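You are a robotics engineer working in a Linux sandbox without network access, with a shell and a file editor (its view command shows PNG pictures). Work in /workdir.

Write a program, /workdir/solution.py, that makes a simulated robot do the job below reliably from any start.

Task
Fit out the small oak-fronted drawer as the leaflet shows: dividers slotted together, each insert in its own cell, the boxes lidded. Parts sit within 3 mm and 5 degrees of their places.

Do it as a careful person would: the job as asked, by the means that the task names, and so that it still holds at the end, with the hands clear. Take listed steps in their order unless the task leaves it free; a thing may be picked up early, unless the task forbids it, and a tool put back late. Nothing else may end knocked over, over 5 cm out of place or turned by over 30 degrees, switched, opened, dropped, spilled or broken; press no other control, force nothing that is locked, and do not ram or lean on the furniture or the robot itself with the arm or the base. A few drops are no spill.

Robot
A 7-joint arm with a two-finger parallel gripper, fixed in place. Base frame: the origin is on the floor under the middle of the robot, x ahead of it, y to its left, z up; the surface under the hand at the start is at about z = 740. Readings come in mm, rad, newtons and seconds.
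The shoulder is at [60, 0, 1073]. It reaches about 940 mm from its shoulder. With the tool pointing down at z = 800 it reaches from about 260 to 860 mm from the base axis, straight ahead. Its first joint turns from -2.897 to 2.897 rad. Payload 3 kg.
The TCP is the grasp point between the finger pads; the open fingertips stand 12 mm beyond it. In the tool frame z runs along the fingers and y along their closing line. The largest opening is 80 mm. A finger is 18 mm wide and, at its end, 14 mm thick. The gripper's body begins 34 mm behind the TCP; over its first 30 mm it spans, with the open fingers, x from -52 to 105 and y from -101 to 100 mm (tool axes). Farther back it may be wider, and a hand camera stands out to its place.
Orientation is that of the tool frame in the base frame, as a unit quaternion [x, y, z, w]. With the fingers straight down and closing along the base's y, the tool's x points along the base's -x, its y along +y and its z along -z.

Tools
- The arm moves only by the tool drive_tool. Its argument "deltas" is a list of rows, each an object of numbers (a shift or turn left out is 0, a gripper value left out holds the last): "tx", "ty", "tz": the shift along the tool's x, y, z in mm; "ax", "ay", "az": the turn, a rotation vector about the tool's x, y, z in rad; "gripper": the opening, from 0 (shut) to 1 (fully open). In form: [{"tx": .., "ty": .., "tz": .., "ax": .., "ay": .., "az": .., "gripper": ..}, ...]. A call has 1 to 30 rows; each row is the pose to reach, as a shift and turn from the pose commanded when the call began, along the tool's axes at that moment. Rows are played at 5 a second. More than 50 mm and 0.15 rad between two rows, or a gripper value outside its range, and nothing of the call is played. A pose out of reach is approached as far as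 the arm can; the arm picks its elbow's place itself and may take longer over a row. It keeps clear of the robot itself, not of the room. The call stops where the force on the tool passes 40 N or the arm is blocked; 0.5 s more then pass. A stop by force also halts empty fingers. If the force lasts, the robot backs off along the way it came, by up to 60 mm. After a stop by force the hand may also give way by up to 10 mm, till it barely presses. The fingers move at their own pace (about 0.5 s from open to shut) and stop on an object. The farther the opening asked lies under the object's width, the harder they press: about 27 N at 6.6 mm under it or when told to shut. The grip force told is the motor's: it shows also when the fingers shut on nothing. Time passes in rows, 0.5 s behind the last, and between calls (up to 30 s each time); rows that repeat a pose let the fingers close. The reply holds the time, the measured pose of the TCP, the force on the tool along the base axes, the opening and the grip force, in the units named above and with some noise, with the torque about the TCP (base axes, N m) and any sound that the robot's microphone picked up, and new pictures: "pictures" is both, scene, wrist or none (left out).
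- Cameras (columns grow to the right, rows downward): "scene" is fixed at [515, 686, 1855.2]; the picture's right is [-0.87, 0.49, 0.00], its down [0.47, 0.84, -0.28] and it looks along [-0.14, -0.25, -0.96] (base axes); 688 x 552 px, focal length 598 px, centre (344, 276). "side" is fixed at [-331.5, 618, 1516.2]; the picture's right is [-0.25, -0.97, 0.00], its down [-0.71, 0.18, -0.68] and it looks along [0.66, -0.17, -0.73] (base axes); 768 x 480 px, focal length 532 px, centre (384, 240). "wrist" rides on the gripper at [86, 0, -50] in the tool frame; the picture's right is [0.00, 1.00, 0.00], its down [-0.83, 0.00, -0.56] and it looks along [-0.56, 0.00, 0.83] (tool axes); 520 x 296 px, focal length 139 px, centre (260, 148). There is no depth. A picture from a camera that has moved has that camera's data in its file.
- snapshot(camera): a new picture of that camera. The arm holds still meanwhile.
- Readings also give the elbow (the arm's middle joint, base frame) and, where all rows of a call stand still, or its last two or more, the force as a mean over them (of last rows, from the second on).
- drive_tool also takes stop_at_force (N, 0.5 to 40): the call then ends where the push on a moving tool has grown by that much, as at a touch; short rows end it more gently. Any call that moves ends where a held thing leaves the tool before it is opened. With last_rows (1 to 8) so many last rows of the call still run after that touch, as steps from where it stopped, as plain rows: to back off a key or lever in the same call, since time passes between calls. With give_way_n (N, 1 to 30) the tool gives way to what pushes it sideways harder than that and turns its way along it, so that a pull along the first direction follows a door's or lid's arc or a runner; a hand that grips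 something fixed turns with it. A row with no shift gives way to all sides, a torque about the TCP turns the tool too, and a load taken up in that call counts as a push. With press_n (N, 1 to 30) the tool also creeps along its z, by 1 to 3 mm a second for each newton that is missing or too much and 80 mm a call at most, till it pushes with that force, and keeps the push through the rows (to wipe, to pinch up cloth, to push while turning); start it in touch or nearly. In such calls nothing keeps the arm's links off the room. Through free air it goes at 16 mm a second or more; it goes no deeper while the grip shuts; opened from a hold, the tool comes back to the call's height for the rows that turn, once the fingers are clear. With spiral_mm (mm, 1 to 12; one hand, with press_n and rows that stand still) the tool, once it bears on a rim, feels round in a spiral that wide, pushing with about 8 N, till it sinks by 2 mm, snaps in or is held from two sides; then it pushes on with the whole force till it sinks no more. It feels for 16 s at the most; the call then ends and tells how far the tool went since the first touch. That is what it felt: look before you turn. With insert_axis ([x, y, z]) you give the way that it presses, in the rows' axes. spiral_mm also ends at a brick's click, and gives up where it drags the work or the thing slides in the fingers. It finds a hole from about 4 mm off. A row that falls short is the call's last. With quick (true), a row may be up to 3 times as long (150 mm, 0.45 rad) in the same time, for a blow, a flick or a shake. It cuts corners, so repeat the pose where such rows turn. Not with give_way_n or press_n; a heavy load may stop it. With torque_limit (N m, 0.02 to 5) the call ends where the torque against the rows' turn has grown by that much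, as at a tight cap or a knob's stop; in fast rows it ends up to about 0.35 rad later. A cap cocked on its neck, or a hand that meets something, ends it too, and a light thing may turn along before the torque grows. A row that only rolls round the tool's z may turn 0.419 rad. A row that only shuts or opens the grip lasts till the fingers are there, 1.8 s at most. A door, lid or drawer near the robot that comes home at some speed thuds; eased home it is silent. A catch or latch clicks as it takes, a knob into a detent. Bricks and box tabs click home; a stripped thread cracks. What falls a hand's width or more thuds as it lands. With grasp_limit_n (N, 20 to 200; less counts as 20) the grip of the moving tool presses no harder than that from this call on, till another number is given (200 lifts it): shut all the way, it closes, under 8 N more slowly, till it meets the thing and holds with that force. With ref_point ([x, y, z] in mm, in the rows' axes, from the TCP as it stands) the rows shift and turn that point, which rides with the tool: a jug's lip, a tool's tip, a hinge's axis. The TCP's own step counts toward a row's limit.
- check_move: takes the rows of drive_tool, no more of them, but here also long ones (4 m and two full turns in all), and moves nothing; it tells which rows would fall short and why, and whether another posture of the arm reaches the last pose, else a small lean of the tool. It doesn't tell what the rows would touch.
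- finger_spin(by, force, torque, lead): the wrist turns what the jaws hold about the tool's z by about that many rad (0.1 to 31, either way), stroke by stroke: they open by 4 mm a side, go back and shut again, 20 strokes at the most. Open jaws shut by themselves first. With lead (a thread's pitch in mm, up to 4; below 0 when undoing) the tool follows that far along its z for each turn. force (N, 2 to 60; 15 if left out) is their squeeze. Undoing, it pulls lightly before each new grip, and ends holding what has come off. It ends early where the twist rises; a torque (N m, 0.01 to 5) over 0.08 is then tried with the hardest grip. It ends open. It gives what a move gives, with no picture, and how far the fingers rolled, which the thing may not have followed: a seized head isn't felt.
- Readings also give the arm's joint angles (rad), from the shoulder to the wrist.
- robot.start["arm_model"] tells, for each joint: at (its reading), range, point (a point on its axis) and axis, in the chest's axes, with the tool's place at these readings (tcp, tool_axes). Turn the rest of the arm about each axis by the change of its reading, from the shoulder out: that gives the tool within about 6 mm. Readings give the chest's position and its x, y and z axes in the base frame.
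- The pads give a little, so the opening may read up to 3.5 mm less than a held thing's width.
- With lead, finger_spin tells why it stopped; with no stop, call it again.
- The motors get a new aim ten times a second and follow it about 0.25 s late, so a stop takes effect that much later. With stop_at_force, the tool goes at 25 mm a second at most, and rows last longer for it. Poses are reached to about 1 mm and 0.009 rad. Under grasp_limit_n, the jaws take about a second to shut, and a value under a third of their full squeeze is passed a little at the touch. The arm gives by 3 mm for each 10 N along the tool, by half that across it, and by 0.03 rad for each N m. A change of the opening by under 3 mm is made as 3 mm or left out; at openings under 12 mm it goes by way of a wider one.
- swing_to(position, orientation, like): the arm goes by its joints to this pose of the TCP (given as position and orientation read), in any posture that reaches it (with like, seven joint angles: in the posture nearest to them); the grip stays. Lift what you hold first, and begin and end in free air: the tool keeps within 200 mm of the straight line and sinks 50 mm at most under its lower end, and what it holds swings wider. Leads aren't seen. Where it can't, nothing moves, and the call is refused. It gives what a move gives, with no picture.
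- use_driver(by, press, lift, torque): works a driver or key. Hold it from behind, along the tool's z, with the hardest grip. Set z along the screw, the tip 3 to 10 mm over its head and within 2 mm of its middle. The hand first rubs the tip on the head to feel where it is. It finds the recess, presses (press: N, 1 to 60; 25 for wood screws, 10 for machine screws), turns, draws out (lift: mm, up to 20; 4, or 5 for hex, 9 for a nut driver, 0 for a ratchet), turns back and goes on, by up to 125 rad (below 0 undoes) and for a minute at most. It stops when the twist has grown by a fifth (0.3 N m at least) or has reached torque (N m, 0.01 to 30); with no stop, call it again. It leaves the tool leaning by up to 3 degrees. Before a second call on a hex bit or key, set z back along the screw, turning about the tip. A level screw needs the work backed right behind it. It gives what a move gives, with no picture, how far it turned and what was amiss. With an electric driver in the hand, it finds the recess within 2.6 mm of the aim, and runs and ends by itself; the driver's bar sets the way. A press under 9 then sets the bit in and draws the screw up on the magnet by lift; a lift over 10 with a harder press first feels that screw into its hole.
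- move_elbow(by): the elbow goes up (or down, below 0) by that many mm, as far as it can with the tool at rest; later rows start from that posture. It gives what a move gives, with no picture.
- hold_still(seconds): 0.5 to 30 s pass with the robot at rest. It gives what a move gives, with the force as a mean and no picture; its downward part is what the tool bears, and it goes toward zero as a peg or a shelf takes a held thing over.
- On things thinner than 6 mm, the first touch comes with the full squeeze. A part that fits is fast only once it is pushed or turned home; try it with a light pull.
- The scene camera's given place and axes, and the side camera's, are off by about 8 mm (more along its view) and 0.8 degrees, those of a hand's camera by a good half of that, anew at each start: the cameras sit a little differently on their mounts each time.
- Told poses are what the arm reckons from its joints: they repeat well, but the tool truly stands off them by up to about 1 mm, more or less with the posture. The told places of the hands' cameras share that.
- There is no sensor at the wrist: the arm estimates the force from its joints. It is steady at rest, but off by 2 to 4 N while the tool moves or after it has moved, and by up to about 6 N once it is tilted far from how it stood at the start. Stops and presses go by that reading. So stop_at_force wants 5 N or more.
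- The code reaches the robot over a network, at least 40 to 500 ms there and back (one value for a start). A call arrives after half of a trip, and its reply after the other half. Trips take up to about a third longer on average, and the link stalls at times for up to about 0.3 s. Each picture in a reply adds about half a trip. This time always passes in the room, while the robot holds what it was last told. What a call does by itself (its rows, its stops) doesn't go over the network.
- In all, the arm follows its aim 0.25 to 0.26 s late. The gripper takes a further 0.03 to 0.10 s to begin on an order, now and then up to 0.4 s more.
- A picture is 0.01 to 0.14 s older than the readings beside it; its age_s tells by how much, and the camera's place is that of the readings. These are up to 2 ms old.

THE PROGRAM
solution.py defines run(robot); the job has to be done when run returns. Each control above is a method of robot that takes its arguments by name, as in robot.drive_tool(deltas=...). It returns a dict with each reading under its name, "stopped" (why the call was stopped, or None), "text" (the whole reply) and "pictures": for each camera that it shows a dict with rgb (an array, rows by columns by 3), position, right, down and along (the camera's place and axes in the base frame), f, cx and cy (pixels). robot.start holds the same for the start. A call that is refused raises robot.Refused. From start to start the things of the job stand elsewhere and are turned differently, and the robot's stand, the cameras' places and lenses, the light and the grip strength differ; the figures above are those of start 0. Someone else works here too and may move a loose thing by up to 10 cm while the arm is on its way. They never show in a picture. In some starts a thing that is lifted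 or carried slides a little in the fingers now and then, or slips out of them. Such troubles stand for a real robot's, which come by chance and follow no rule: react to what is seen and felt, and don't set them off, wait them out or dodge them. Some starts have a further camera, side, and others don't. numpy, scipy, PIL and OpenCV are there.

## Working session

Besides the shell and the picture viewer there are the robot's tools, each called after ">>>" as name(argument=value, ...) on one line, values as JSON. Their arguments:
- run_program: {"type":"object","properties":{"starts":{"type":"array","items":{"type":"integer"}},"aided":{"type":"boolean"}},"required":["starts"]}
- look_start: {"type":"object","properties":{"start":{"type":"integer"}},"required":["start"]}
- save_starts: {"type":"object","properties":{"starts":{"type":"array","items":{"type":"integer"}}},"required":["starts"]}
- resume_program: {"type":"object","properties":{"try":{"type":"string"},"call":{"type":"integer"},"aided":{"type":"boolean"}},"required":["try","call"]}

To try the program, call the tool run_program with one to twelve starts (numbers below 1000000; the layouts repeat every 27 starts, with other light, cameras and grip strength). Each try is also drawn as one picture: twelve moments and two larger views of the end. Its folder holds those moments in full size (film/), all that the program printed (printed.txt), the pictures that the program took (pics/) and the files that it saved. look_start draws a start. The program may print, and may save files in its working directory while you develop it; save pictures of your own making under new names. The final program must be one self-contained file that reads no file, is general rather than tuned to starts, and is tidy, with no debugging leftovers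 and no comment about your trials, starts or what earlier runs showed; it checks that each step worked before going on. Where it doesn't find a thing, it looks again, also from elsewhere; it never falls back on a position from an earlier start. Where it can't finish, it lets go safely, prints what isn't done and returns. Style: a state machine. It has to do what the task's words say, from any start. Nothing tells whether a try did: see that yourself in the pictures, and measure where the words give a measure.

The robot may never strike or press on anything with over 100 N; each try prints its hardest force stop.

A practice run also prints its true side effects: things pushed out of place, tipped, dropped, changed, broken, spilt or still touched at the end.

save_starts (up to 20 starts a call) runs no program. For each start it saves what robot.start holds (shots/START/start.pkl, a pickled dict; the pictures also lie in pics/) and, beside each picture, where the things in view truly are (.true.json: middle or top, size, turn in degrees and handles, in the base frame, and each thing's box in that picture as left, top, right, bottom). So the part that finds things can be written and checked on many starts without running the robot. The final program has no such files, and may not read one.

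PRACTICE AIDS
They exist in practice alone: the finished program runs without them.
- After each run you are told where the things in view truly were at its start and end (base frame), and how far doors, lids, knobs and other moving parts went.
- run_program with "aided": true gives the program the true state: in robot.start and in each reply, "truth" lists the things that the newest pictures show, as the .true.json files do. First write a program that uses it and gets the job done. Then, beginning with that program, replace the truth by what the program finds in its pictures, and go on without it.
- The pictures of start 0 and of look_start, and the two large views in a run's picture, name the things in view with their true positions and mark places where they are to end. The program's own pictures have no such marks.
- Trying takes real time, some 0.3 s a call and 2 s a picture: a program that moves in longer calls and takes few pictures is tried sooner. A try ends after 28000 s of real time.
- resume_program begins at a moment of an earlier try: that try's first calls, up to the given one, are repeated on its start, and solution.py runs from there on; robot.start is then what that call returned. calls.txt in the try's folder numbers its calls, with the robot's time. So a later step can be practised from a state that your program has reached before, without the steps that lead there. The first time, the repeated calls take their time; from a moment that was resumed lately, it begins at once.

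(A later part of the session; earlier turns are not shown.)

```bash
cd /workdir && cat src/50_arm.py src/60_plan.py
```

```text
# ---------------------------------------------------------------------- arm

SHOULDER = np.array([60.0, 0.0, 1073.0])
STEP_KEYS = ("tx", "ty", "tz", "ax", "ay", "az")


def hand_pose(point, yaw, tilt=0.0):
    """Fingers down at a point. The camera looks toward yaw; tilt leans the fingers that way."""
    return flat(*point, yaw) @ turn("y", 180 - tilt)


def hand_yaw(pose):
    """The hand's yaw, unwrapped to where the last joint has it."""
    low = heading(pose[:3, 3] - SHOULDER) - 135
    return (heading(pose[:3, 1]) - 90 - low) % 360 + low


def way_out(pose):
    """The steepest way up from a pose along which the pads slide past what is between them."""
    up = (0, 0, 1) - pose[2, 1] * pose[:3, 1]
    return up / np.linalg.norm(up)


def wrist_turn(pose):
    """How far the last joint is turned from where the camera looks away from the shoulder, in degrees."""
    reaching_out = lean(pose) < 128 and pose[:2, 2] @ (pose[:3, 3] - SHOULDER)[:2] > 0
    return (heading(place(inverse(pose), SHOULDER - (0, 0, 1500 * reaching_out))) + 135) % 360 - 135


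def reach_margin(pose):
    """How many mm or degrees the arm has to spare at a pose, with its elbow up. Below 0 it falls short."""
    x, y, z = place(inverse(pose), SHOULDER)
    stretch = np.hypot(np.hypot(x, y) - 88, z + 207)
    hub = (place(pose, (0, 0, -207)) - SHOULDER)[:2]
    inward = -pose[:2, 2] @ hub / np.linalg.norm(hub)
    return min(715 - stretch, np.linalg.norm(hub) - 255, wrist_turn(pose) + 105, 200 - wrist_turn(pose),
               4 * (lean(pose) - 105), 200 * (0.75 - inward))


def between(a, b, step=40.0):
    """Poses from a (left out) to b, turning the way that the last joint allows."""
    yaws = hand_yaw(a), hand_yaw(b)
    tips = [to_step(turn("z", -yaw) @ pose @ turn("y", 180))[3:] for yaw, pose in zip(yaws, (a, b))]
    angle = np.hypot(np.radians(yaws[1] - yaws[0]), np.linalg.norm(tips[1] - tips[0]))
    count = int(np.ceil(max(gap_to(a, b) / step, angle / 0.125, 1)))
    return [flat(*(a[:3, 3] * (1 - k) + b[:3, 3] * k), yaws[0] * (1 - k) + yaws[1] * k)
            @ from_step(np.r_[0, 0, 0, tips[0] * (1 - k) + tips[1] * k]) @ turn("y", 180)
            for k in np.arange(1, count + 1) / count]


class Arm:
    """The robot's tools in terms of poses in the base frame."""

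    def __init__(self, robot):
        self.robot = robot
        self.mount = None  # from the wrist camera's told pose to its true one, once that is known
        self.camera_samples = []
        self.read(robot.start)

    def read(self, reply):
        self.reply = reply
        self.pose = frame(reply["position"], Rotation.from_quat(reply["orientation"]).as_matrix())
        self.gap = reply["finger_gap"]
        self.force = np.array(reply["contact_force"], float)
        self.stopped = reply["stopped"]

    def play(self, poses, opening=None, **options):
        """Plays poses as rows, reckoned from where the hand is. False if the call was stopped."""
        for first in range(0, len(poses), 30):
            rows = [dict(zip(STEP_KEYS, map(float, to_step(inverse(self.pose) @ pose))))
                    for pose in poses[first:first + 30]]
            if opening is not None:
                for row in rows:
                    row["gripper"] = float(np.clip(opening / 80, 0, 1))
            self.read(self.robot.drive_tool(deltas=rows, **options))
            if self.stopped:
                return False
        return True

    def move(self, *targets, step=40.0, **options):
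        """Goes through the targets in straight lines. False if the last was not reached."""
        poses = [self.pose]
        for target in targets:
            poses += between(poses[-1], target, step)
        played = self.play(poses[1:] + poses[-1:], **options)
        return played and np.linalg.norm(to_step(inverse(self.pose) @ targets[-1]) * (1, 1, 1, 100, 100, 100)) < 6

    def raise_elbow(self):
        """Brings the elbow back over the line from the shoulder to the wrist, where it has drifted off."""
        hub = place(self.pose, (0, 0, -207)) - SHOULDER
        aside = place(turn("z", -heading(hub)), np.subtract(self.reply["elbow"], SHOULDER))[1]
        if abs(aside) > 90:
            self.read(self.robot.move_elbow(by=80))
            dbg("elbow", aside, place(turn("z", -heading(hub)), np.subtract(self.reply["elbow"], SHOULDER))[1], self.reply["joint angles"])  #DEV

    def grip(self, opening):
        self.play([self.pose] * 3, opening=opening)

    def view(self, camera="wrist"):
        """A view of the newest picture, or of a new one."""
        if camera not in self.reply["pictures"]:
            self.reply = dict(self.reply, pictures=self.robot.snapshot(camera=camera)["pictures"])
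        picture = self.reply["pictures"][camera]
        if camera != "wrist":
            return View(picture)
        view = View(picture, self.mount)
        self.camera_samples.append(to_step(inverse(self.pose) @ view.told))
        view.hand_in_camera = inverse(from_step(np.mean(self.camera_samples, 0)) @ inverse(view.told) @ view.pose)
        view.riders = [(np.eye(4), grown(hand_boxes(self.gap)[:7], [2] * 6 + [0]))]
        return view


# ----------------------------------------------------------------- planning

CARRY_HEIGHT = TABLE + 112  # of the lowest point: above the oak front and the cups


class Slot:
    """Where a part belongs, in the drawer's frame."""

    def __init__(self, kind, x, y, yaw=0, foot=FLOOR):
        self.kind, self.pose, self.part, self.tries = kind, flat(x, y, foot, yaw), None, 0

    def __str__(self):
        return f"{self.kind} at ({self.pose[0, 3]:.0f}, {self.pose[1, 3]:.0f})"


def leaflet_steps():
    """The leaflet's steps, in their order."""
    def cell(column, row):
        return (column - 1.5) * PITCH, (row - 1) * PITCH

    boxes = [cell(2, 0), cell(3, 1), cell(1, 1)]
    return ([Slot("long divider", 0, y) for y in (-PITCH / 2, PITCH / 2)]
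            + [Slot("short divider", x, 0, 90) for x in (PITCH, 0, -PITCH)]
            + [Slot("box", *xy) for xy in boxes]
            + [Slot("lid", *xy, foot=FLOOR + 50) for xy in boxes]
            + [Slot("stand", *cell(0, 0)), Slot("block", *cell(1, 2)), Slot("block", *cell(2, 2))]
            + [Slot("cup", *cell(0, 2)), Slot("cup", *cell(3, 2))])


class Grip(NamedTuple):
    height: float  # of the grasp point over the part's foot
    width: float
    yaw_step: float
    offset: float = 0.0  # toward the camera, which then sees a divider's end or notch
    aside: float = 0.0  # along the closing line, to pinch a wall
    roll: float = 0.0  # of the open fingers against the part, which tips up as they shut
    hinge: float = 0.0  # the height about which it tips
    leeway: float = 0.0  # how far off its middle the part may be held to reach it
    drop: float = 3.0  # the most that it may be let go above its seat; below 0 the grip is not for seating it
    face: float = 0.0  # 90 or -90 for a divider that lies on that face, and is taken by its edges

    def hand(self, yaw, tilt, nearer, shut=False):
        """The hand in the part's frame."""
        height = self.height + 12 * np.cos(np.radians(tilt)) + 9 * np.sin(np.radians(abs(tilt))) - 12
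        base = shift(z=DIVIDER_HEIGHT / 2 * (self.face != 0)) @ turn("x", self.face) @ turn("z", yaw)
        return (base @ shift(0, self.aside, self.hinge) @ turn("x", 0 if shut else -self.roll)
                @ hand_pose((-self.offset - nearer, 0, height - abs(nearer) / 4 - self.hinge), 0, tilt))

    def opening(self, side):
        """The opening that leaves so much room on each side of the part."""
        return self.width + 2 * (side + (self.height - self.hinge) * abs(np.sin(np.radians(self.roll))))


def divider_grips(offset, drop):
    offsets = (offset, -45, 45, -75, 75)
    return ([Grip(37 if roll else 33, 6, 180, x, roll=roll, drop=drop if x == offset else -1)
             for x in offsets for roll in (0, -14, 14, -26, 26)]
            + [Grip(10, DIVIDER_HEIGHT, 180, x, face=face, drop=-1) for x in offsets for face in (-90, 90)])


def grip_table(eye):
    """The grips for each kind. A divider is held so that the camera, at x = eye on the hand, sees its end."""
    offset = float(np.clip(SHORT_END - 5 - eye, 2, 22))
    return {"long divider": divider_grips(offset, 27), "short divider": divider_grips(offset, 21),
            "box": [Grip(54, 58, 90, leeway=16)] + [Grip(52, 3.5, 90, aside=27.25 * side, roll=roll * side, hinge=52)
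                                                    for side in (-1, 1) for roll in (0, 12, 24)],
            "lid": [Grip(26, 16, 15)], "block": [Grip(60, 14, 15)], "stand": [Grip(60, 15, 15)],
            "cup": [Grip(75, 58, 15, leeway=4)]}


TILTS = (0, -10, 10, -20, 20, -30, 30, -38, 38, -46, -60)


class Plan(NamedTuple):
    part: Body
    grip: Grip
    take: np.ndarray  # the open hand in the part's frame
    hold: np.ndarray  # and the shut hand
    opening: float
    twist: float  # of the part against its goal, by its symmetry
    cost: float
    spot: np.ndarray = None  # where to set the part down, if it cannot go to its seat at once


def clearance(hand, gap, points, limit=30.0):
    """How far the hand stays from the table and from points of other things, up to a limit."""
    boxes = hand_boxes(gap)
    local = place(inverse(hand), points)
    local = local[(np.abs(local - (30, 0, -139)) < np.add((85, 104, 151), limit)).all(1)]
    room = box_distance(local, boxes).min() if len(local) else limit
    return min(room, limit, place(hand, corners(boxes))[:, 2].min() - TABLE + 4)


def hull_of(bodies):
    return np.vstack([np.zeros((0, 3))] + [place(body.pose, body.shape.hull) for body in bodies])


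def approach_room(hand, gap, points):
    """The clearance along the way in to a pose."""
    return min(clearance(shift(*way * way_out(hand)) @ hand, gap, points, 14.0) for way in (0, 15, 35, 70, 115))


def least_drop(hand, grip, points, most):
    """How far above a pose the hand has to stop to keep clear as it lets go. None if that is too far."""
    return next((drop for drop in np.arange(0, most + 0.1, 1.5)
                 if approach_room(shift(z=drop) @ hand, grip.width + 8, points) >= 1.5), None)


def strain(hand):
    """A cost that grows toward the limits of the arm, and is infinite beyond them."""
    margin = min(reach_margin(hand), reach_margin(shift(*100 * way_out(hand)) @ hand))
    return np.inf if margin < 0 else max(20 - margin, 0) / 5 + abs(wrist_turn(hand) - 40) / 100


def free_spots(part, others):
    """Free places in easy reach, the nearest first. They lie between things on the table, and so on it."""
    standing = hull_of([part, *others])
    outline = cv2.convexHull(standing[standing[:, 2] < TABLE + 10, :2].astype(np.float32))
    around, spots = hull_of(others)[:, :2], []
    for step in itertools.product(np.arange(-420, 421, 30.0), repeat=2):
        point = part.pose[:2, 3] + step
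        if (np.hypot(*step) > 60 and 400 < np.linalg.norm(point - SHOULDER[:2]) < 780
                and cv2.pointPolygonTest(outline, point.tolist(), False) > 0
                and gap_to(others[0].pose, flat(*point, TABLE, 0)) > 200
                and np.linalg.norm(around - point, axis=1).min() > 56):
            spots.append(flat(*point, TABLE, heading(part.pose[:3, 0])))
    return sorted(spots, key=lambda spot: gap_to(spot, part.pose))


def look_poses(point, distance, yaws, tilts):
    """Hand poses in reach from which the wrist camera looks at a point."""
    for tilt, yaw in itertools.product(tilts, yaws):
        hand = hand_pose(point, heading(point - SHOULDER) + yaw, tilt) @ shift(-86, 0, 50)
        hand = hand @ shift(0.56 * distance, 0, -0.83 * distance)
        if reach_margin(hand) > 10:
            yield hand


class Planner:
    """Chooses which part to take next, how to hold it, and where to set it."""

    def __init__(self, eye):
        self.grips = grip_table(eye)
        self.barred = []  # hand poses at which a grasp has failed: taken only for want of better ones
        self.homes = {}  # for each kind, the last place on the table or in the rack that a part was taken from

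    def grasps(self, part):
        """Ways to hold a part, as (cost, grip, open hand, shut hand), the cheapest first."""
        options = []
        for grip in self.grips[part.kind]:
            for yaw, tilt in itertools.product(np.arange(0, 360, grip.yaw_step), TILTS):
                for nearer in {0, grip.leeway * np.sign(tilt)}:
                    take = grip.hand(yaw, tilt, nearer)
                    hand = part.pose @ take
                    if hand[2, 2] > -0.25:
                        continue
                    tried = sum(gap_to(hand, other) < 6 and np.allclose(hand[:3, :3], other[:3, :3], atol=0.1)
                                for other in self.barred)
                    oddness = (abs(tilt) + abs(grip.roll) + abs(nearer) + 2 * abs(grip.aside) + abs(grip.offset) / 4
                               + max(125 - lean(hand), 0) * 2 + max(-tilt, 0) * (grip.offset != 0)) / 8
                    options.append((strain(hand) + oddness + 5 * tried, grip, take, grip.hand(yaw, tilt, nearer, True)))
        return sorted((option for option in options if option[0] < np.inf), key=lambda option: option[0])

    def move(self, part, goal, scene, seating=True):
        """The best way to take a part and set it at a goal, clear of the scene. None if there is none."""
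        around, own = hull_of([body for body in scene if body is not part]), hull_of([part])
        plan = None
        for cost, grip, take, hold in self.grasps(part):
            if plan and cost >= plan.cost:
                break
            if seating and grip.drop < 0:
                continue
            room, opening = max((min(approach_room(part.pose @ take, grip.opening(side), around),
                                     approach_room(part.pose @ take, grip.opening(side), own) + 6,
                                     side + 3), grip.opening(side)) for side in (11, 6, 4))
            if room < 1.5 or box_distance(place(inverse(hold), part.shape.hull), hand_boxes(80)[6:]).min() < 0:
                continue
            cost += (14 - room) / 2.5 + 3 * max(4 - room, 0)
            for twist in part.shape.twists:
                hand = goal @ turn("z", twist) @ hold
                total, limit = cost + strain(hand), plan.cost if plan else np.inf
                drop = least_drop(hand, grip, around, grip.drop if seating else 0) if total < limit else None
                if drop is not None and total + drop / 3 < limit:
                    plan = Plan(part, grip, take, hold, opening, twist, total + drop / 3, None if seating else goal)
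        return plan

    def aside(self, part, wanted, goal, scene):
        """A way to set a part down elsewhere, after which the wanted part can go to its goal. None if there is none."""
        others = [body for body in scene if body is not part]
        for spot in ([self.homes[part.kind]] if part.fallen else []) + free_spots(part, others)[:25]:
            plan, moved = self.move(part, spot, others, seating=False), Body(part.shape, spot)
            if plan and self.move(moved if part is wanted else wanted, goal, [*others, moved]):
                return plan
        return None

    def righting(self, divider, goal, scene):
        """A way to get a fallen divider into its rack, or else flat onto the oak front. None if there is none.

        There its top edge juts out, so that a finger can get under it.
        """
        others, home = [body for body in scene if body is not divider], self.homes[divider.kind]
        plan = self.move(divider, home, others, seating=False)
        if plan:
            return plan
        options = []
        for x in (0, -50, 50, -90, 90):
            laid = Body(divider.shape, scene[0].pose @ shift(x, OAK_MIDDLE + 16, OAK_TOP + 3) @ turn("x", 90))
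            plan = self.move(divider, laid.pose, others, seating=False)
            after = plan and (self.move(laid, goal, others) or self.move(laid, home, others, seating=False))
            if after:
                options.append((-plan.cost - after.cost - 10 * (after.spot is not None) - abs(x) / 50, plan))
        return best(options)[1] if options else None

    def step(self, kind, goal, loose, scene):
        """The next move toward a goal: straight there, or else a part or its neighbour to a better place.

        A fallen part comes first.
        """
        for fallen in (True, False):
            parts = [body for body in loose if body.kind == kind and body.fallen == fallen]
            plans = [self.move(part, goal, scene) for part in parts]
            if any(plans):
                return min(filter(None, plans), key=lambda plan: plan.cost + gap_to(plan.part.pose, goal) / 500)
            pairs = [(body, part) for part in parts for body in loose
                     if "divider" not in body.kind and gap_to(body.pose, part.pose) < 200]
            pairs.sort(key=lambda pair: gap_to(pair[0].pose, pair[1].pose))
            plans = itertools.chain((self.righting(part, goal, scene) for part in parts if fallen and "divider" in kind),
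                                    (self.aside(body, part, goal, scene) for body, part in pairs))
            plan = next(filter(None, plans), None)
            if plan:
                return plan
        return None
```

```bash
cd /workdir && cat src/70_job.py
```

```text
# ---------------------------------------------------------------------- job

# Rounds of looks for loose parts: x and y in the drawer's frame, distance, and yaw against the bearing.
SURVEYS = (((0, 60, 330, 0), (-300, 0, 260, 0), (270, -70, 330, 0), (300, 200, 330, 0), (480, 20, 330, 0)),
           ((-300, -30, 260, 70), (0, -150, 330, 0), (60, 170, 330, 80), (350, 330, 330, -50)),
           ((450, -80, 330, 80), (280, 60, 330, 100), (-300, 200, 330, 0), (-480, 0, 330, 0)))
# Places round the seat to look at a held part from, in mm toward the camera and sideways.
HOVERS = ((35, 0), (-70, 0), (-40, 0), (0, 45), (0, -45), (20, 0))
# How a part is set off its computed place, along and across, each time that it has caught on its way in.
NUDGES = ((0, 0), (0, 0), (0, 0.7), (0, -0.7), (0.7, 0), (-0.7, 0), (0.8, 0.8), (-0.8, -0.8))
HOVER = CARRY_HEIGHT - TABLE - WALL_TOP
FITTED = spread(2, 3, 3, 3)  # of a part that may lie in any way
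TIPPED = 0.04  # rad, of a divider in the fingers
TRIES = 8


class Stuck(Exception):
    """The job cannot go on."""


class Job:
    """A state machine: each state is a method that returns the next state."""

    def __init__(self, robot):
        self.arm = Arm(robot)
        self.slots = leaflet_steps()
        self.fixed, self.loose = [], []  # the drawer and the leaflet; parts not yet in place
        self.planner = self.slot = self.part = self.plan = None
        self.held = None  # the part's pose in the tool frame while it is in the fingers
        self.origin = None  # the poses of the part and the hand where it was taken
        self.lost = None  # a part that has to be searched for, where it was last known to be
        self.bias = np.eye(4)  # from the arm's reckoning to what the camera shows at the drawer
        self.restarts = 0
        self.catches = 0  # how often the held part has caught on its way in
        self.tip = 0.0  # how far the held divider seems tipped in the fingers, in rad
        self.lead = 0.0  # how far it is set off along its length, away from the end that has caught
        self.levelled = False  # whether the held divider has been levelled since then
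        self.felt = False  # whether the part was felt to reach its seat

    def run(self):
        state = self.find_drawer
        while state:
            dbg("STATE", state.__name__, self.arm.reply["t"], "call", len(getattr(self.arm.robot, "log", [0])) - 1)  #DEV
            try:
                state = state()
            except (Stuck, self.arm.robot.Refused) as trouble:
                print("Cannot go on:", trouble)
                state = {self.give_up: self.finish, self.finish: None}.get(state, self.give_up)
        left = [str(slot) for slot in self.slots if not slot.part]
        print("Not done: " + "; ".join(left) if left else "The drawer is fitted out.")

    # ---- what is known

    @property
    def drawer(self):
        return self.fixed[0]

    @property
    def placed(self):
        return [slot.part for slot in self.slots if slot.part]

    @property
    def scene(self):
        return self.fixed + self.placed + self.loose

    def others(self, part):
        return [body for body in self.scene if body is not part]

    def missing(self, kind):
        """How many parts of a kind a survey should find. A lost divider is left to the search."""
        known = self.scene + [self.lost] * bool(self.lost and "divider" in self.lost.kind)
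        return sum(slot.kind == kind for slot in self.slots) - sum(body.kind == kind for body in known)

    def holding(self):
        width = self.plan.grip.width
        return max(width - 4, 1.2) < self.arm.gap < width + 2.5

    def box_under(self, slot):
        """The slot of the box that a lid's slot lies on. None for other slots."""
        boxes = [other for other in self.slots if other.kind == "box" and slot.kind == "lid"]
        return min(boxes, key=lambda other: gap_to(other.pose, slot.pose), default=None)

    def seat_of(self, slot):
        """Where a slot's part is to stand: on its box, or midway between its cell's sides as they are."""
        seat = self.drawer.pose @ slot.pose
        if slot.kind == "lid":
            box = self.box_under(slot).part
            yaw = (heading(box.pose[:3, 0]) - heading(seat[:3, 0]) + 45) % 90 - 45
            return flat(*box.pose[:2, 3], seat[2, 3], heading(seat[:3, 0]) + yaw)
        for side in self.slots:
            if side.part and "divider" in side.kind and "divider" not in slot.kind:
                across = place(inverse(side.pose), slot.pose[:3, 3])[1]
                if abs(across) < PITCH:
                    there = place(inverse(side.part.pose), seat[:3, 3] + (0, 0, DIVIDER_HEIGHT))[1]
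                    seat = shift(*side.part.pose[:3, 1] * (1, 1, 0) * (np.copysign(across, there) - there) / 2) @ seat
        return seat

    def hover(self):
        """Where the held part is measured: over its seat, or a divider with its end beyond the drawer."""
        hand = self.hand_over_seat(HOVER)
        beyond = shift(*place(turn("z", hand_yaw(hand)), (-45, 0, 0))) @ hand
        return beyond if self.part.kind == "short divider" and self.room([beyond]) >= 10 else hand

    def hand_over_seat(self, height, along=0.0, across=0.0):
        """The hand's pose that has the held part over its seat, its foot at a height over the drawer's walls."""
        seat = self.seat_of(self.slot) @ turn("z", self.plan.twist)
        over = shift(z=TABLE + WALL_TOP + height - seat[2, 3]) @ seat @ shift(along, across)
        return inverse(self.bias) @ over @ inverse(self.held)

    # ---- moving

    def room(self, poses):
        """How far the hand and its load stay from the leaflet and from the arm's limits, up to 20 mm."""
        board = hull_of(self.fixed[1:])
        rooms = [min(clearance(pose, 80, board, 20.0), 20 + 3 * reach_margin(pose)) for pose in poses]
        if self.held is not None and len(board):
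            rooms += [box_distance(place(inverse(pose @ self.held), board), self.part.shape.boxes).min()
                      for pose in poses]
        return min(rooms)

    def travel(self, target, **options):
        """Goes up, across and down to a pose, around the leaflet. False if it did not get there."""
        arm, load = self.arm, corners(hand_boxes(80))
        if self.held is not None:
            load = np.vstack([load, place(self.held, corners(self.part.shape.boxes))])

        def raised(pose):
            return shift(z=max(CARRY_HEIGHT - place(pose, load)[:, 2].min(), 0)) @ pose

        def drawn_in(pose, radius):
            out = (pose[:3, 3] - SHOULDER) * (1, 1, 0)
            return shift(*out * min(radius / np.linalg.norm(out) - 1, 0)) @ pose

        def room(route):
            return self.room([pose for a, b in zip(route, route[1:]) for pose in between(a, b)])

        start, end = raised(arm.pose), raised(target)
        routes = [[start, end]] + [[start, drawn_in(start, r), drawn_in(end, r), end] for r in (700, 600, 500, 400)]
        route = next((route for route in routes if room(route) >= 20), None) or max(routes, key=room)
        if room(route) < 20 or len(route) > 2: dbg("route", len(route), room(route))  #DEV
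        return arm.move(*route, target, **options)

    def feel(self, way, force, step=5.0, pushes=4):
        """Goes a straight way, unless something bears the hand first. Returns how much of it is left."""
        arm, left = self.arm, np.linalg.norm(way)
        goal, along = arm.pose[:3, 3] + way, way / max(left, 1e-6)
        for _ in range(pushes):
            before, steps = left, np.linspace(0, left, 2 + int(left / step))[1:]
            arrived = arm.play([shift(*k * along) @ arm.pose for k in (*steps, left)], stop_at_force=force)
            left = (goal - arm.pose[:3, 3]) @ along
            if not arrived: dbg("lower", left, arm.force, arm.stopped[:40])  #DEV
            if arrived or not 2.5 < left < before - 1.5:
                break
        return left

    def lower(self, height, force, **options):
        return self.feel(np.array((0, 0, min(height - self.arm.pose[2, 3], -0.1))), force, **options)

    def settle(self, target):
        """Repeats a pose until the held part's lower corners are truly over where that pose has them."""
        arm, points = self.arm, corners(self.part.shape.boxes)
        points = place(self.held, points[points[:, 2] < 0.1])
        for k in range(12):
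            error = np.abs((place(arm.pose, points) - place(target, points)) @ self.drawer.pose[:3, :2]).max()
            if error < 0.35 + 0.04 * k or not arm.move(target):
                break
        dbg("settle", k, error)  #DEV

    def rise(self):
        """Takes the empty hand up out of the way, and opens it."""
        self.held = None
        self.arm.move(shift(*45 * way_out(self.arm.pose)) @ self.arm.pose, step=15)
        self.arm.move(shift(z=30) @ self.arm.pose, opening=80, pictures="wrist")

    def let_go(self):
        self.arm.grip(max(self.arm.gap + 9, 14))
        self.rise()

    # ---- looking

    def look_at(self, point, distance, yaws=(0, 40, -40, 90), tilts=(-25, -12, 0, 12, 30)):
        """A wrist view of a point of the base frame, from a clear pose. None if there is no such pose."""
        points = hull_of(self.scene)
        for hand in look_poses(point, distance, yaws, tilts):
            if clearance(hand, 80, points) >= 25 and self.travel(hand, opening=80, pictures="wrist"):
                return self.arm.view()
        return None

    def follow_drawer(self, view):
        """Keeps up with the drawer and all that is in it, should it have been pushed."""
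        drawer, before = self.drawer, self.drawer.pose
        score = refine(drawer, [view], self.others(self.part), spread(3, 0, 0, 1), (6, 4, 2.5, 1.5), loose=False)
        if score < 0.4:
            found = find(DRAWER, [view], [], before[:3, 3], 130, cell=4, count=6, enough=score + 0.1)
            drawer.pose = found[0].pose if found else drawer.pose if score > 0.25 else before
        move, drawer.pose = drawer.pose @ inverse(before), before
        points = place(before, corners(DRAWER.boxes))
        if np.abs(place(move, points) - points).max() > 2:
            dbg("DRAWER MOVED", score, to_step(inverse(before) @ move @ before) * MRAD)  #DEV
            for body in [drawer, *self.placed]:
                body.pose = move @ body.pose

    def sight(self, views, boxes=()):
        """Corrects the poses of views on the drawer, fitting the dividers and the given boxes along."""
        self.follow_drawer(views[-1])
        reckoned, dividers = views[-1].pose, [body for body in self.placed if "divider" in body.kind]
        freedoms = ([Freedom([view], spread(1.2, 1.2, 0.25, 0.25)) for view in views]
                    + [Freedom([body], (0.3, 0.4, 0.1, 0.008, 0, 0.003)) for body in dividers]
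                    + [Freedom([body], spread(0.8, 0, 0, 1.2)) for body in boxes])
        seen = fit(views, [self.drawer, *dividers, *boxes], freedoms, self.others(self.part))
        self.bias = views[-1].pose @ inverse(reckoned)
        dbg("sight", support(seen), *[(f.step * f.sigma * MRAD).round(1) for f in freedoms[:len(views)] + freedoms[len(views) + len(dividers):]])  #DEV
        for view in views[-2:-1]: show("sight", view, seen)  #DEV

    def look_in_hand(self, views):
        """Measures how the part sits in the fingers."""
        shape = self.part.shape
        if "divider" in shape.kind:
            held, self.tip = divider_in_hand(shape.kind, self.held, views[0], 6 if self.levelled else 1.2)
            if self.levelled or abs(self.tip) < TIPPED:
                self.held = held
        else:
            twirl = 0.03 if self.plan.grip.yaw_step < shape.period else 0.005
            self.held = pose_in_hand(shape, self.held, views, twirl)
        for view in views:
            view.riders = view.riders + [(self.held, grown(shape.boxes, 1.5))]

    def sits(self, slot, part, views, guesses=()):
        """Whether views show a part in its seat, not above it or at another guess. Sets its pose and score."""
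        seat, scene, shape = self.seat_of(slot), self.others(part), part.shape
        if slot.kind == "lid":
            shape = shape.only(shape.edges[:, 2] >= shape.level)
        home = best_fit(shape, views, scene, [seat], spread(1, 0.4, 0, 1.5))
        other = best_fit(shape, views, scene, [shift(z=z) @ seat for z in (0, 5, 14, 25)] + [*guesses], FITTED)
        points = corners(shape.boxes)
        off = max(np.abs(place(other[1], points) - place(seat, points))[:, 2].max(), gap_to(other[1], seat) / 2)
        margin = 0.03 if not self.felt else 0.08 if slot.kind == "lid" else 0.2
        seated = other[0] < home[0] + margin or off < 3.5
        part.score, part.pose = home if seated else other
        dbg("sits", slot, len(views), seated, home[0], to_step(inverse(seat) @ home[1])[[0, 1, 2, 5]] * [1, 1, 1, 1e3], other[0], off, (to_step(inverse(seat) @ other[1]) * MRAD).round(1))  #DEV
        for view in views[:4] if guesses else views[-1:]: show("sits", view, [Edges(view, part, scene).measure(1.5)])  #DEV
        return seated

    def gather(self, views, enough):
        """Adds the missing parts that views show well enough to the loose ones."""
        middle = place(self.drawer.pose, (50, 50, 0))
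        for kind, shape in SHAPES.items():
            if self.missing(kind):
                foot, cell = (TABLE + RACK, 2.5) if "divider" in kind else (TABLE, 3.0)
                self.loose += find(shape, views, self.scene, middle, 600, self.missing(kind), foot, cell, enough=enough)

    # ---- states

    def find_drawer(self):
        """Finds the drawer in any picture, then makes sure of it from above."""
        arm = self.arm
        for bearing in (None, 0, 60, -60, 110):
            if bearing is not None:
                self.travel(hand_pose(place(turn("z", bearing), (450, 0, TABLE + 320)), bearing), pictures="both")
            found = [body for camera in list(arm.reply["pictures"])
                     for body in find(DRAWER, [arm.view(camera)], [], (300, 0), 900, cell=6, count=6, enough=0.3)]
            if found:
                centre = max(found, key=lambda body: body.score).pose[:3, 3]
                view = self.look_at(centre, 400)
                self.fixed = find(DRAWER, [view], [], centre, 120, cell=4, count=6, enough=0.3) if view else []
            if self.fixed:
                return self.find_leaflet
        raise Stuck("the drawer was not found")

    def find_leaflet(self):
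        """Finds the leaflet's board, which the hand has to keep clear of."""
        behind, views = place(self.drawer.pose, (0, 200, 0)), [self.arm.view()]
        for yaw in (0, 50, -50, None):
            self.fixed[1:] = find(LEAFLET, views, self.fixed[:1], behind, 220, cell=5)
            if self.fixed[1:] or yaw is None:
                break
            views += filter(None, [self.look_at(behind, 450, [yaw])])
        dbg("fixed", len(views), [(b.kind, round(b.score, 2), to_step(b.pose)[[0, 1, 5]]) for b in self.fixed])  #DEV
< truncated lines 279-335 >
... #DEV
            return self.search if self.lost and self.slot.tries % 2 else self.survey
        self.part = self.plan.part
        dbg("plan", self.slot, self.part.pose[:3, 3], "FALLEN" * bool(self.part.fallen), "ASIDE" * (self.plan.spot is not None), [round(float(v), 1) for v in self.plan[4:7]], "lean", 180 - lean(self.part.pose @ self.plan.take), self.plan.grip[3:6], self.plan.grip.face, "margin", reach_margin(self.part.pose @ self.plan.take))  #DEV
        return self.approach

    def approach(self):
        """Goes above the part and looks at it and its neighbours again, as they may have been moved."""
        part, hand = self.part, self.part.pose @ self.plan.take
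        if not self.travel(shift(*75 * way_out(hand)) @ hand, opening=80, pictures="wrist"):
            self.planner.barred.append(hand)
            return self.choose
        view, scene, moved = self.arm.view(), self.scene, False
        for body in sorted(self.loose, key=lambda body: gap_to(body.pose, part.pose)):
            before = body.pose
            in_sight = view.sees(place(before, body.shape.edges[:, :3]), scene).mean()
            if body.fallen or body is not part and (gap_to(before, part.pose) > 220 or in_sight < 0.3):
                continue
            score = refine(body, [view], scene, spread(3, 0, 0, 3), (6, 4, 2.5, 1.5), loose=False)
            if body is part or score < 0.5: dbg("approach", body.kind, body is part, score, in_sight, to_step(inverse(before) @ body.pose) * MRAD)  #DEV
            if score < (0.55 if body is part else 0.3):
                show("moved", view, [Edges(view, body, scene).measure(2)])  #DEV
                found = find(body.shape, [view], self.others(body), before[:3, 3], 130, foot=before[2, 3],
                             enough=max(score + 0.1, 0.4))
                dbg("refind", [(b.score, to_step(inverse(before) @ b.pose)) for b in found])  #DEV
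                if found or score < 0.3:
                    body.pose = found[0].pose if found else before
                if body is part and not found and score < 0.3:
                    return self.survey
            moved |= gap_to(before, body.pose) > 6 or np.linalg.norm(to_step(inverse(before) @ body.pose)[3:]) > 0.15
        return self.choose if moved else self.grasp

    def grasp(self):
        """Lowers the open fingers round the part, makes sure that it is there, and takes it."""
        arm, part, plan = self.arm, self.part, self.plan
        hand, fallen = part.pose @ plan.take, part.fallen
        self.planner.barred.append(hand)
        if (not arm.move(shift(*70 * way_out(hand)) @ hand, opening=plan.opening)
                or self.feel(hand[:3, 3] - arm.pose[:3, 3], 10, step=10) > 3):
            return self.back_off
        for look in range(4):
            view = arm.view()
            sigma, reaches = (spread(0.7, 0.5, 0.3, 0.3), (3, 2)) if fallen else (spread(2, 0.7, 0, 2), (6, 4, 2.5, 1.5))
            score = refine(part, [view], self.scene, sigma, reaches, loose=False)
            error = to_step(inverse(view.hand) @ part.pose @ plan.take)
            show("grasp", view, [Edges(view, part, self.scene).measure(1.5)])  #DEV
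            dbg("grasp", score, error * MRAD)  #DEV
            if score < 0.15 and not fallen or np.abs(error[:3]).max() > (12 if look < 3 else 3):
                return self.back_off
            if np.abs(error[:3]).max() < 1.5 or look == 3:
                break
            arm.move(arm.pose @ shift(*error[:3]), stop_at_force=10, pictures="wrist")
        arm.grip(0)
        dbg("gap", arm.gap, arm.force, arm.reply["grip_force"])  #DEV
        if not self.holding():
            arm.grip(max(plan.opening, arm.gap + 9))
            return self.back_off
        self.planner.barred.pop()
        # Closing fingers centre the part, and square it unless it is round where they meet it.
        error *= (1, 0, 1, 1, 1, 1) if plan.grip.yaw_step < 90 else (1, 0, 1, 0, 1, 0)
        self.held, self.origin, self.bias = from_step(error) @ inverse(plan.hold), (part.pose, arm.pose), np.eye(4)
        self.catches, self.lead, self.levelled, self.felt = 0, 0.0, False, False
        if not fallen:
            self.planner.homes[part.kind] = part.pose
        return self.carry

    def back_off(self):
        """Rises from a grasp that has failed, to look anew."""
        self.rise()
        if not self.part.fallen:
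            return self.survey
        self.lost = self.part
        return self.search

    def carry(self):
        """Lifts the part and brings it over its place."""
        arm, plan = self.arm, self.plan
        if plan.spot is None:
            target = self.hover()
        else:
            target = shift(z=40) @ plan.spot @ turn("z", plan.twist) @ inverse(self.held)
        arrived = arm.move(shift(z=24) @ arm.pose, step=8) and self.travel(target, step=30, pictures="wrist")
        if not self.holding():
            return self.recover
        if not arrived:
            return self.put_back
        return self.measure if plan.spot is None else self.set_aside

    def set_aside(self):
        """Sets the part down on the free spot below it."""
        arm, spot = self.arm, self.plan.spot @ turn("z", self.plan.twist)
        if not self.plan.grip.face:
            self.look_in_hand([arm.view()])
        hand = spot @ inverse(self.held)
        arm.move(shift(z=35) @ hand)
        left = self.lower(hand[2, 3] - 1, 8)
        if not self.holding():
            return self.recover
        if left > 10:
            return self.put_back
        self.let_go()
        self.part.pose = spot
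        if not self.part.fallen:
            return self.choose
        self.lost = self.part
        return self.search

    def put_back(self):
        """Returns the part to where it was taken, or a fallen one to where it stood, to try another grasp."""
        part, spots = self.part, [self.origin[0]]
        if part.fallen and self.plan.spot is None:
            spots = [self.planner.homes[part.kind] @ turn("z", twist) for twist in part.shape.twists]
        self.planner.barred.append(self.origin[1])
        part.pose = min(spots, key=lambda spot: strain(spot @ inverse(self.held)))
        hand = part.pose @ inverse(self.held)
        self.travel(shift(z=40) @ hand, step=30)
        if self.holding():
            self.lower(hand[2, 3] - 1, 8)
        if not self.holding():
            return self.recover
        self.let_go()
        return self.choose

    def recover(self):
        """Rises from where the part has slipped out of the fingers."""
        self.lost = self.part
        self.lost.pose = self.arm.pose @ self.held
        dbg("SLIP", self.part.kind, self.lost.pose[:3, 3] - self.origin[0][:3, 3], place(inverse(self.drawer.pose), self.lost.pose[:3, 3]))  #DEV
        self.rise()
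        return self.search

    def search(self):
        """Looks from all round at where the lost part was, and finds it however it lies."""
        part, last = self.lost, self.lost.pose
        point = np.r_[place(last, part.shape.middle)[:2], TABLE + 35]
        self.loose = [body for body in self.loose if body is not part]
        for distance, radius in ((200, 30), (300, 110)):
            views = [self.look_at(point, distance, (yaw, yaw + 20, yaw - 20), (-12, 0, 12, 30))
                     for yaw in (-75, -20, 40, 100, 165)]
            views = [view for view in views if view]
            if not views:
                continue
            if gap_to(last, self.drawer.pose) < 200:
                self.sight(views)
            dump(self, views, part, last)  #DEV
            guesses = [self.origin[0], last, *tumbled(part.shape, views, self.scene, last, radius)]
            if part.kind != self.slot.kind:
                part.score, part.pose = best_fit(part.shape, views, self.scene, guesses, FITTED)
            elif self.sits(self.slot, part, views, guesses) and (self.felt or part.score > 0.4):
                self.lost = None
                return self.tick_off(part)
            dbg("SEARCH", len(views), part.score, place(part.pose, part.shape.middle), "lean", lean(part.pose), place(inverse(self.drawer.pose), place(part.pose, part.shape.middle)))  #DEV
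            if part.score > 0.4:
                if not part.fallen:
                    part.pose = flat(*part.pose[:3, 3], heading(part.pose[:3, 0]))
                self.loose.append(part)
                self.lost, self.felt = None, False
                return self.choose
        part.pose = last
        return self.survey

    def measure(self):
        """Looks at the held part, and in the same pictures at its seat. After a catch it looks from more places."""
        arm, hover, views = self.arm, self.hover(), []
        divider = "divider" in self.part.kind
        level = turn("z", hand_yaw(hover) + 180)
        hands = [shift(*place(level, (*offset, 0))) @ hover for offset in HOVERS if self.catches and not divider]
        for hand in [hand for hand in hands if self.room([hand]) >= 15][:2] + [hover]:
            arrived = gap_to(arm.pose, hand) < 3 or self.travel(hand, step=30, pictures="wrist")
            if not self.holding():
                return self.recover
            views.append(arm.view())
        if not arrived:
            return self.put_back
        self.look_in_hand(views)
        below = self.box_under(self.slot)
        if below:
            below.part.pose = self.seat_of(below)
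        self.sight(views, [below.part] if below else [])
        doubtful = abs(self.tip) > TIPPED or self.part.fallen or self.catches > 1
        return self.level if divider and doubtful and not self.levelled else self.insert

    def level(self):
        """Stands a divider on the oak front or a side wall within the loosened fingers, and grips it anew."""
        arm, slot = self.arm, self.slot.pose
        if self.part.kind == "long divider":
            rest = shift(0, OAK_MIDDLE, OAK_TOP)
        else:
            rest = flat(np.copysign(HALF_WIDTH + WALL / 2 + 1, slot[0, 3] - 1), 6, WALL_TOP, 90)
        hand = inverse(self.bias) @ self.drawer.pose @ rest @ turn("z", self.plan.twist) @ inverse(self.held)
        over = shift(z=60) @ hand
        arrived = arm.move(shift(z=max(over[2, 3] - arm.pose[2, 3], 0)) @ arm.pose, over, shift(z=35) @ hand, step=30)
        left = self.lower(hand[2, 3], 12) if arrived else np.inf
        dbg("LEVEL", left, arm.force)  #DEV
        if self.holding() and left < 16:
            arm.grip(arm.gap + 7)
            arm.move(hand, step=5, stop_at_force=12)
            arm.grip(0)
            self.held = inverse(shift(z=arm.pose[2, 3] - hand[2, 3]) @ hand) @ hand @ self.held
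        self.levelled = True
        if self.holding():
            arm.move(shift(z=20) @ arm.pose, step=10)
        return self.measure if self.holding() else self.recover

    def insert(self):
        """Lowers the part to its seat by touch. If it catches on the way, it is lifted and measured again."""
        arm, kind, grip = self.arm, self.slot.kind, self.plan.grip
        along, across = NUDGES[self.catches]
        top = self.hand_over_seat(7, self.lead if "divider" in kind else along, across)
        seat = self.hand_over_seat(self.slot.pose[2, 3] - WALL_TOP)
        drop = least_drop(self.bias @ seat, grip, hull_of(self.others(self.part)), grip.drop)
        drop = grip.drop if drop is None else drop
        if gap_to(arm.pose, shift(z=HOVER - 7) @ top) > 20:
            arm.move(shift(z=HOVER - 7) @ top, step=20)
        caught = not arm.move(shift(z=15) @ top, top, step=12, stop_at_force=12)
        if not caught:
            self.settle(top)
            dbg("top", self.catches, to_step(inverse(top) @ arm.pose) * MRAD)  #DEV
        if not caught and "divider" in kind:
            # An end that hangs on a wall takes little force, but tips the divider in the fingers.
            caught = self.lower(top[2, 3] - 19, 7, step=2.5, pushes=1) > 2.5
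            tip = divider_in_hand(kind, self.held, arm.view())[1] - self.tip / 2 if self.holding() else 0.0
            if abs(tip) > 0.05:
                caught, self.lead = True, np.clip(self.lead + 0.5 * np.sign(tip), -1.5, 1.5)
        if not caught:
            press = 0 if drop else 2
            left = self.lower(seat[2, 3] + drop - press, 6) - press
            caught = left > (1.6 + 0.15 * self.catches if kind == "lid" else 8)
            dbg("insert", left, "drop", drop, arm.force, arm.gap)  #DEV
        if not self.holding():
            return self.recover
        if not caught:
            self.felt = True
            self.let_go()
            return self.check
        dbg("CAUGHT", kind, self.catches, top[2, 3] - arm.pose[2, 3])  #DEV
        self.catches, self.levelled = self.catches + 1, False
        arm.move(shift(z=20) @ top, step=10)
        if not self.holding():
            return self.recover
        return self.measure if self.catches < len(NUDGES) else self.put_back

    def check(self):
        """Makes sure in two pictures that the part sits in its place."""
        part, slot, views = self.part, self.slot, [self.arm.view()]
        seat = part.pose = self.seat_of(slot)
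        aside = wrist_turn(self.arm.pose) + np.array((70, -70, 110, -110, 0))
        views += filter(None, [self.look_at(place(seat, (0, 0, part.shape.level)), 150, aside, (0, -12, 12))])
        self.sight(views)
        if self.sits(slot, part, views) and (part.score > 0.45 or slot.kind != "lid" and "divider" not in slot.kind):
            self.loose.remove(part)
            return self.tick_off(part)
        self.lost, part.pose = part, seat
        return self.search

    def tick_off(self, part):
        self.slot.part, self.felt = part, False
        print(f"Placed the {self.slot}.")
        return self.choose

    def inspect(self):
        """Looks over the finished drawer, and takes up again what is out of its place."""
        views = [self.look_at(place(self.drawer.pose, (x, 0, 60)), 200, yaws, (0, -12, 12))
                 for x, yaws in ((-50, (-40, 0)), (50, (60, 0)))]
        views = [view for view in views if view]
        if views:
            self.sight(views)
        self.felt = True
        for slot in self.slots:
            if views and "divider" not in slot.kind and slot.kind != "box" and slot.tries <= 3:
                if not self.sits(slot, slot.part, views):
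                    self.slot, self.lost, slot.part = slot, slot.part, None
                    slot.tries += 1
                    return self.search
        return self.finish

    def give_up(self):
        """Sets down what is in the fingers."""
        if self.held is not None:
            self.put_back()
        return self.finish

    def finish(self):
        """Leaves the hand clear of everything."""
        self.arm.move(shift(z=max(TABLE + 230 - self.arm.pose[2, 3], 0)) @ self.arm.pose)
        return None


def run(robot):
    Job(robot).run()
```

```bash
cd /workdir && sed -n 275,340p src/70_job.py; cat build.sh devlog.py devrun.py lg.sh t49.py ovm.py; ls runs | tail -12
```

```text
            if self.fixed[1:] or yaw is None:
                break
            views += filter(None, [self.look_at(behind, 450, [yaw])])
        dbg("fixed", len(views), [(b.kind, round(b.score, 2), to_step(b.pose)[[0, 1, 5]]) for b in self.fixed])  #DEV
        return self.calibrate

    def calibrate(self):
        """Finds how the wrist camera sits on its mount, from views of the drawer from all round."""
        arm = self.arm
        views = [self.look_at(place(self.drawer.pose, (x, 0, 35)), 190, (yaw, yaw + 20, yaw - 20), (-12, 0, 12))
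                 for x, yaw in ((60, -70), (-90, 10), (90, 10), (-60, 90), (0, 165))]
        views = [view for view in views if view]
        if len(views) < 3:
            raise Stuck("the drawer cannot be seen from enough sides")
        score, arm.mount, self.drawer.pose = find_mount(views, self.drawer)
        dbg("mount", len(views), to_step(arm.mount) * MRAD, [round(score, 2)], to_step(self.drawer.pose) * MRAD)  #DEV
        if score > 0.45:
            self.planner = Planner(inverse(arm.view().hand_in_camera)[0, 3])
            return self.survey
        self.restarts, self.fixed, arm.mount = self.restarts + 1, [], None
        if self.restarts == 3:
            raise Stuck("the drawer does not look as expected")
        return self.find_drawer

    def survey(self):
        """Finds all parts that are not in place, looking from more places while any is missing."""
        self.loose, views = [body for body in self.loose if body.fallen], []
        for looks in SURVEYS:
            for x, y, distance, yaw in looks:
                point = place(self.drawer.pose, (x, y, 0))
                views += filter(None, [self.look_at(point, distance, (yaw, yaw + 40, yaw - 40))])
            if not views:
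                continue
            self.follow_drawer(views[0])
            behind = place(self.drawer.pose, (0, 200, 0))
            self.fixed[1:] = find(LEAFLET, views, self.fixed[:1], behind, 220, cell=5) or self.fixed[1:]
            self.gather(views, 0.55)
            self.gather(views, 0.22)
            dbg("survey", len(views), [(b.kind[:2], round(b.score, 2), *b.pose[:2, 3].round()) for b in self.loose])  #DEV
            for body in [body for body in self.loose if body.score <= 0.55 and not body.fallen]:
                close = list(filter(None, [self.look_at(body.pose[:3, 3], 210)]))
                views += close
                if close and (score := refine(body, close, self.scene)) < 0.35:
                    self.loose.remove(body)
                dbg("doubt", body.kind, body.score, close and score)  #DEV
            if not any(self.missing(kind) for kind in SHAPES):
                break
        return self.choose

    def choose(self):
        """Takes up the leaflet's next step, with the part that is easiest to get."""
        self.slot = next((slot for slot in self.slots if not slot.part), None)
        if not self.slot:
            return self.inspect
        self.slot.tries += 1
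        if self.slot.tries > TRIES:
            raise Stuck(f"the {self.slot} was not found, reached or got in, in {TRIES} tries")
        self.arm.raise_elbow()
        self.plan = self.planner.step(self.slot.kind, self.seat_of(self.slot), self.loose, self.scene)
        if not self.plan:
            dbg("NO PLAN", self.slot)  #DEV
            return self.search if self.lost and self.slot.tries % 2 else self.survey
        self.part = self.plan.part
        dbg("plan", self.slot, self.part.pose[:3, 3], "FALLEN" * bool(self.part.fallen), "ASIDE" * (self.plan.spot is not None), [round(float(v), 1) for v in self.plan[4:7]], "lean", 180 - lean(self.part.pose @ self.plan.take), self.plan.grip[3:6], self.plan.grip.face, "margin", reach_margin(self.part.pose @ self.plan.take))  #DEV
        return self.approach

#!/bin/sh
cd /workdir; cat src/[0-9]*.py > core.py; python3 -c "import core"
import numpy as np, cv2, os
np.set_printoptions(precision=2,suppress=True,linewidth=200,legacy='1.25')
MRAD=np.array([1,1,1,1e3,1e3,1e3]); N=[0]; ON=[False]
def dbg(*a):
    if ON[0]:
        with open('dbg.txt','a') as f: print(*[round(float(x),2) if isinstance(x,(float,np.floating)) else x for x in a],file=f)
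def show(tag,v,seen,k=2):
    if not ON[0]: return
    im=cv2.resize(v.rgb[...,::-1].copy(),None,fx=k,fy=k,interpolation=cv2.INTER_CUBIC)
    for e in seen:
        if e.view is not v or not len(e.points): continue
        for a,m,c in zip(e.pixels(e.points),e.misses(),e.contrast):
            cv2.circle(im,tuple(np.clip((a+.5)*k-.5,-9,9999).round().astype(int).tolist()),1,(255,128,0) if c<.04 else (0,255,0) if abs(m)<.6 else (0,0,255),-1)
    N[0]+=1; cv2.imwrite(f'ov{N[0]:03d}_{tag}.jpg',im[::-1,::-1]); dbg('  pic',N[0])
def dump(job,views,part,last):
    if not ON[0]: return
    import pickle
    N[0]+=1; V=[dict(rgb=v.rgb,pose=v.pose,hic=v.hand_in_camera,f=v.focal,c=v.centre) for v in views]
    pickle.dump(dict(views=V,kind=part.kind,last=last,scene=[(b.kind,b.pose) for b in job.scene],origin=job.origin[0],homes=job.planner.homes,seat=job.seat_of(job.slot),nloose=len(job.loose),truth=job.arm.reply.get('truth')),open(f'search{N[0]:03d}.pkl','wb')); dbg('  dump',N[0])
import pickle, time, traceback, devlog, core, numpy as np, os, json
CFG=json.load(open('/workdir/devcfg.json'))
class Cap(BaseException): pass
class Rec:
    def __init__(s,r):
        s.r=r; s.start=r.start; s.Refused=r.Refused; s.log=[('start',{},dict(r.start))]; s.job=None; s.drops=0; s.origin=None
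        s.rng=np.random.default_rng(int(r.start['pictures']['wrist']['rgb'].sum())+CFG.get('seed',0))
    def call(s,n,k):
        out=getattr(s.r,n)(**k); s.log.append((n,k,dict(out)))
        if len(s.log)>CFG['cap']: raise Cap()
        if out.get('stopped') and 'as much as was asked' not in out['stopped'] or 'out of reach' in out.get('text','') and n!='move_elbow' or 'sound' in out.get('text',''): devlog.dbg('!! call',len(s.log)-1,out['stopped'],[l for l in out['text'].split('\n') if 'reach' in l or 'sound' in l],out['position'],out['finger_gap'])
        return out
    def __getattr__(s,n):
        def f(**k):
            j=s.job
            # practice only (aided tries): let a part fall on the way, to exercise the recovery
            if 'truth' in s.start and CFG.get('drop') and n=='drive_tool' and j.held is not None and len(k['deltas'])>7 and 'stop_at_force' not in k and s.origin is not j.origin:
                s.origin=j.origin
                if not j.part.fallen and j.slot.tries==1 and s.rng.random()<CFG['drop'].get(j.part.kind,0):
                    rows=k['deltas']; c=int(s.rng.integers(1,len(rows))); g=min((j.arm.gap+9)/80,1)
                    rows=[dict(r) for r in rows[:c+2]]
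                    for r in rows[c:]: r['gripper']=g
                    s.call(n,dict(deltas=rows)); out=dict(s.call(n,dict(deltas=[{'gripper':0.}]*3))); out['stopped']='dev drop'; devlog.dbg('DEVDROP',j.part.kind,c,len(k['deltas']))
                    return out
            return s.call(n,k)
        return f
def run(robot,cls=None):
    devlog.ON[0]=True; r=Rec(robot); t=time.process_time(); core.REC=r
    core.print=lambda *a: (devlog.dbg('PRINT',*a), None if a[0].startswith('Placed') else print(*[str(x)[:70] for x in a]))
    try: r.job=job=(cls or core.Job)(r); job.run()
    except Cap: print('CAP')
    except Exception: print(traceback.format_exc()[-700:])
    finally:
        pickle.dump(r.log,open('log.pkl','wb')); print('cpu',round(time.process_time()-t),'calls',len(r.log))
#!/bin/sh
# lg.sh run from count [width]
grep -v "pic \|settle\|^sight\|^STATE \(approach\|grasp\|carry\|measure\|insert\|check\)" runs/$1/dbg.txt | awk -v f="$2" 'BEGIN{n=0} {n++; if(n>=f) print n": "$0}' | head -$3 | cut -c1-${4:-150}
import glob,re,sys
for f in sorted(glob.glob(sys.argv[1]+'/dbg.txt')):
    s=''; kind=''
    for l in open(f):
        if l.startswith('plan '): kind=l.split()[1]; s+=' '+kind[:2]+('F' if 'FALLEN' in l else '')+('A' if 'ASIDE' in l else '')+':'
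        elif l.startswith('CAUGHT'): s+='c%d'%float(l.split()[-1]) if l.split()[-1][0] in '0123456789-' else 'c'
        elif l.startswith('SLIP'): s+='S'
        elif l.startswith('DEVDROP'): s+='D'
        elif l.startswith('STATE level'): s+='L'
        elif l.startswith('STATE search'): s+='?'
        elif l.startswith('STATE survey'): s+='V'
        elif l.startswith('STATE back_off'): s+='B'
        elif l.startswith('STATE put_back'): s+='P'
        elif l.startswith('DRAWER MOVED'): s+='m'
        elif l.startswith('NO PLAN'): s+='N'
        elif l.startswith('PRINT Placed'): s+='+'
    print(f.split('/')[1][:3],f.split('/')[1][9:],s[:int(sys.argv[2]) if len(sys.argv)>2 else 200])
import sys,glob,cv2,numpy as np
from mont import mont
d=sys.argv[1]; x0,x1=map(int,sys.argv[2].split(':')); k=float(sys.argv[3]); cols=int(sys.argv[4])
ims=[]
for n in sys.argv[5:]:
    f=glob.glob(f'runs/{d}/ov{int(n):03d}_*')[0]; im=cv2.imread(f)[:,x0:x1].copy(); cv2.putText(im,f.split('/')[-1][2:-4],(2,14),0,.5,(255,255,255),1); ims.append(im)
mont(ims,cols,'v/a.png',k)
019_start123
019_start124
019_start127
019_start131
020_start108
020_start116
020_start118
020_start121
020_start124
020_start127
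020_start131
020_start43
```

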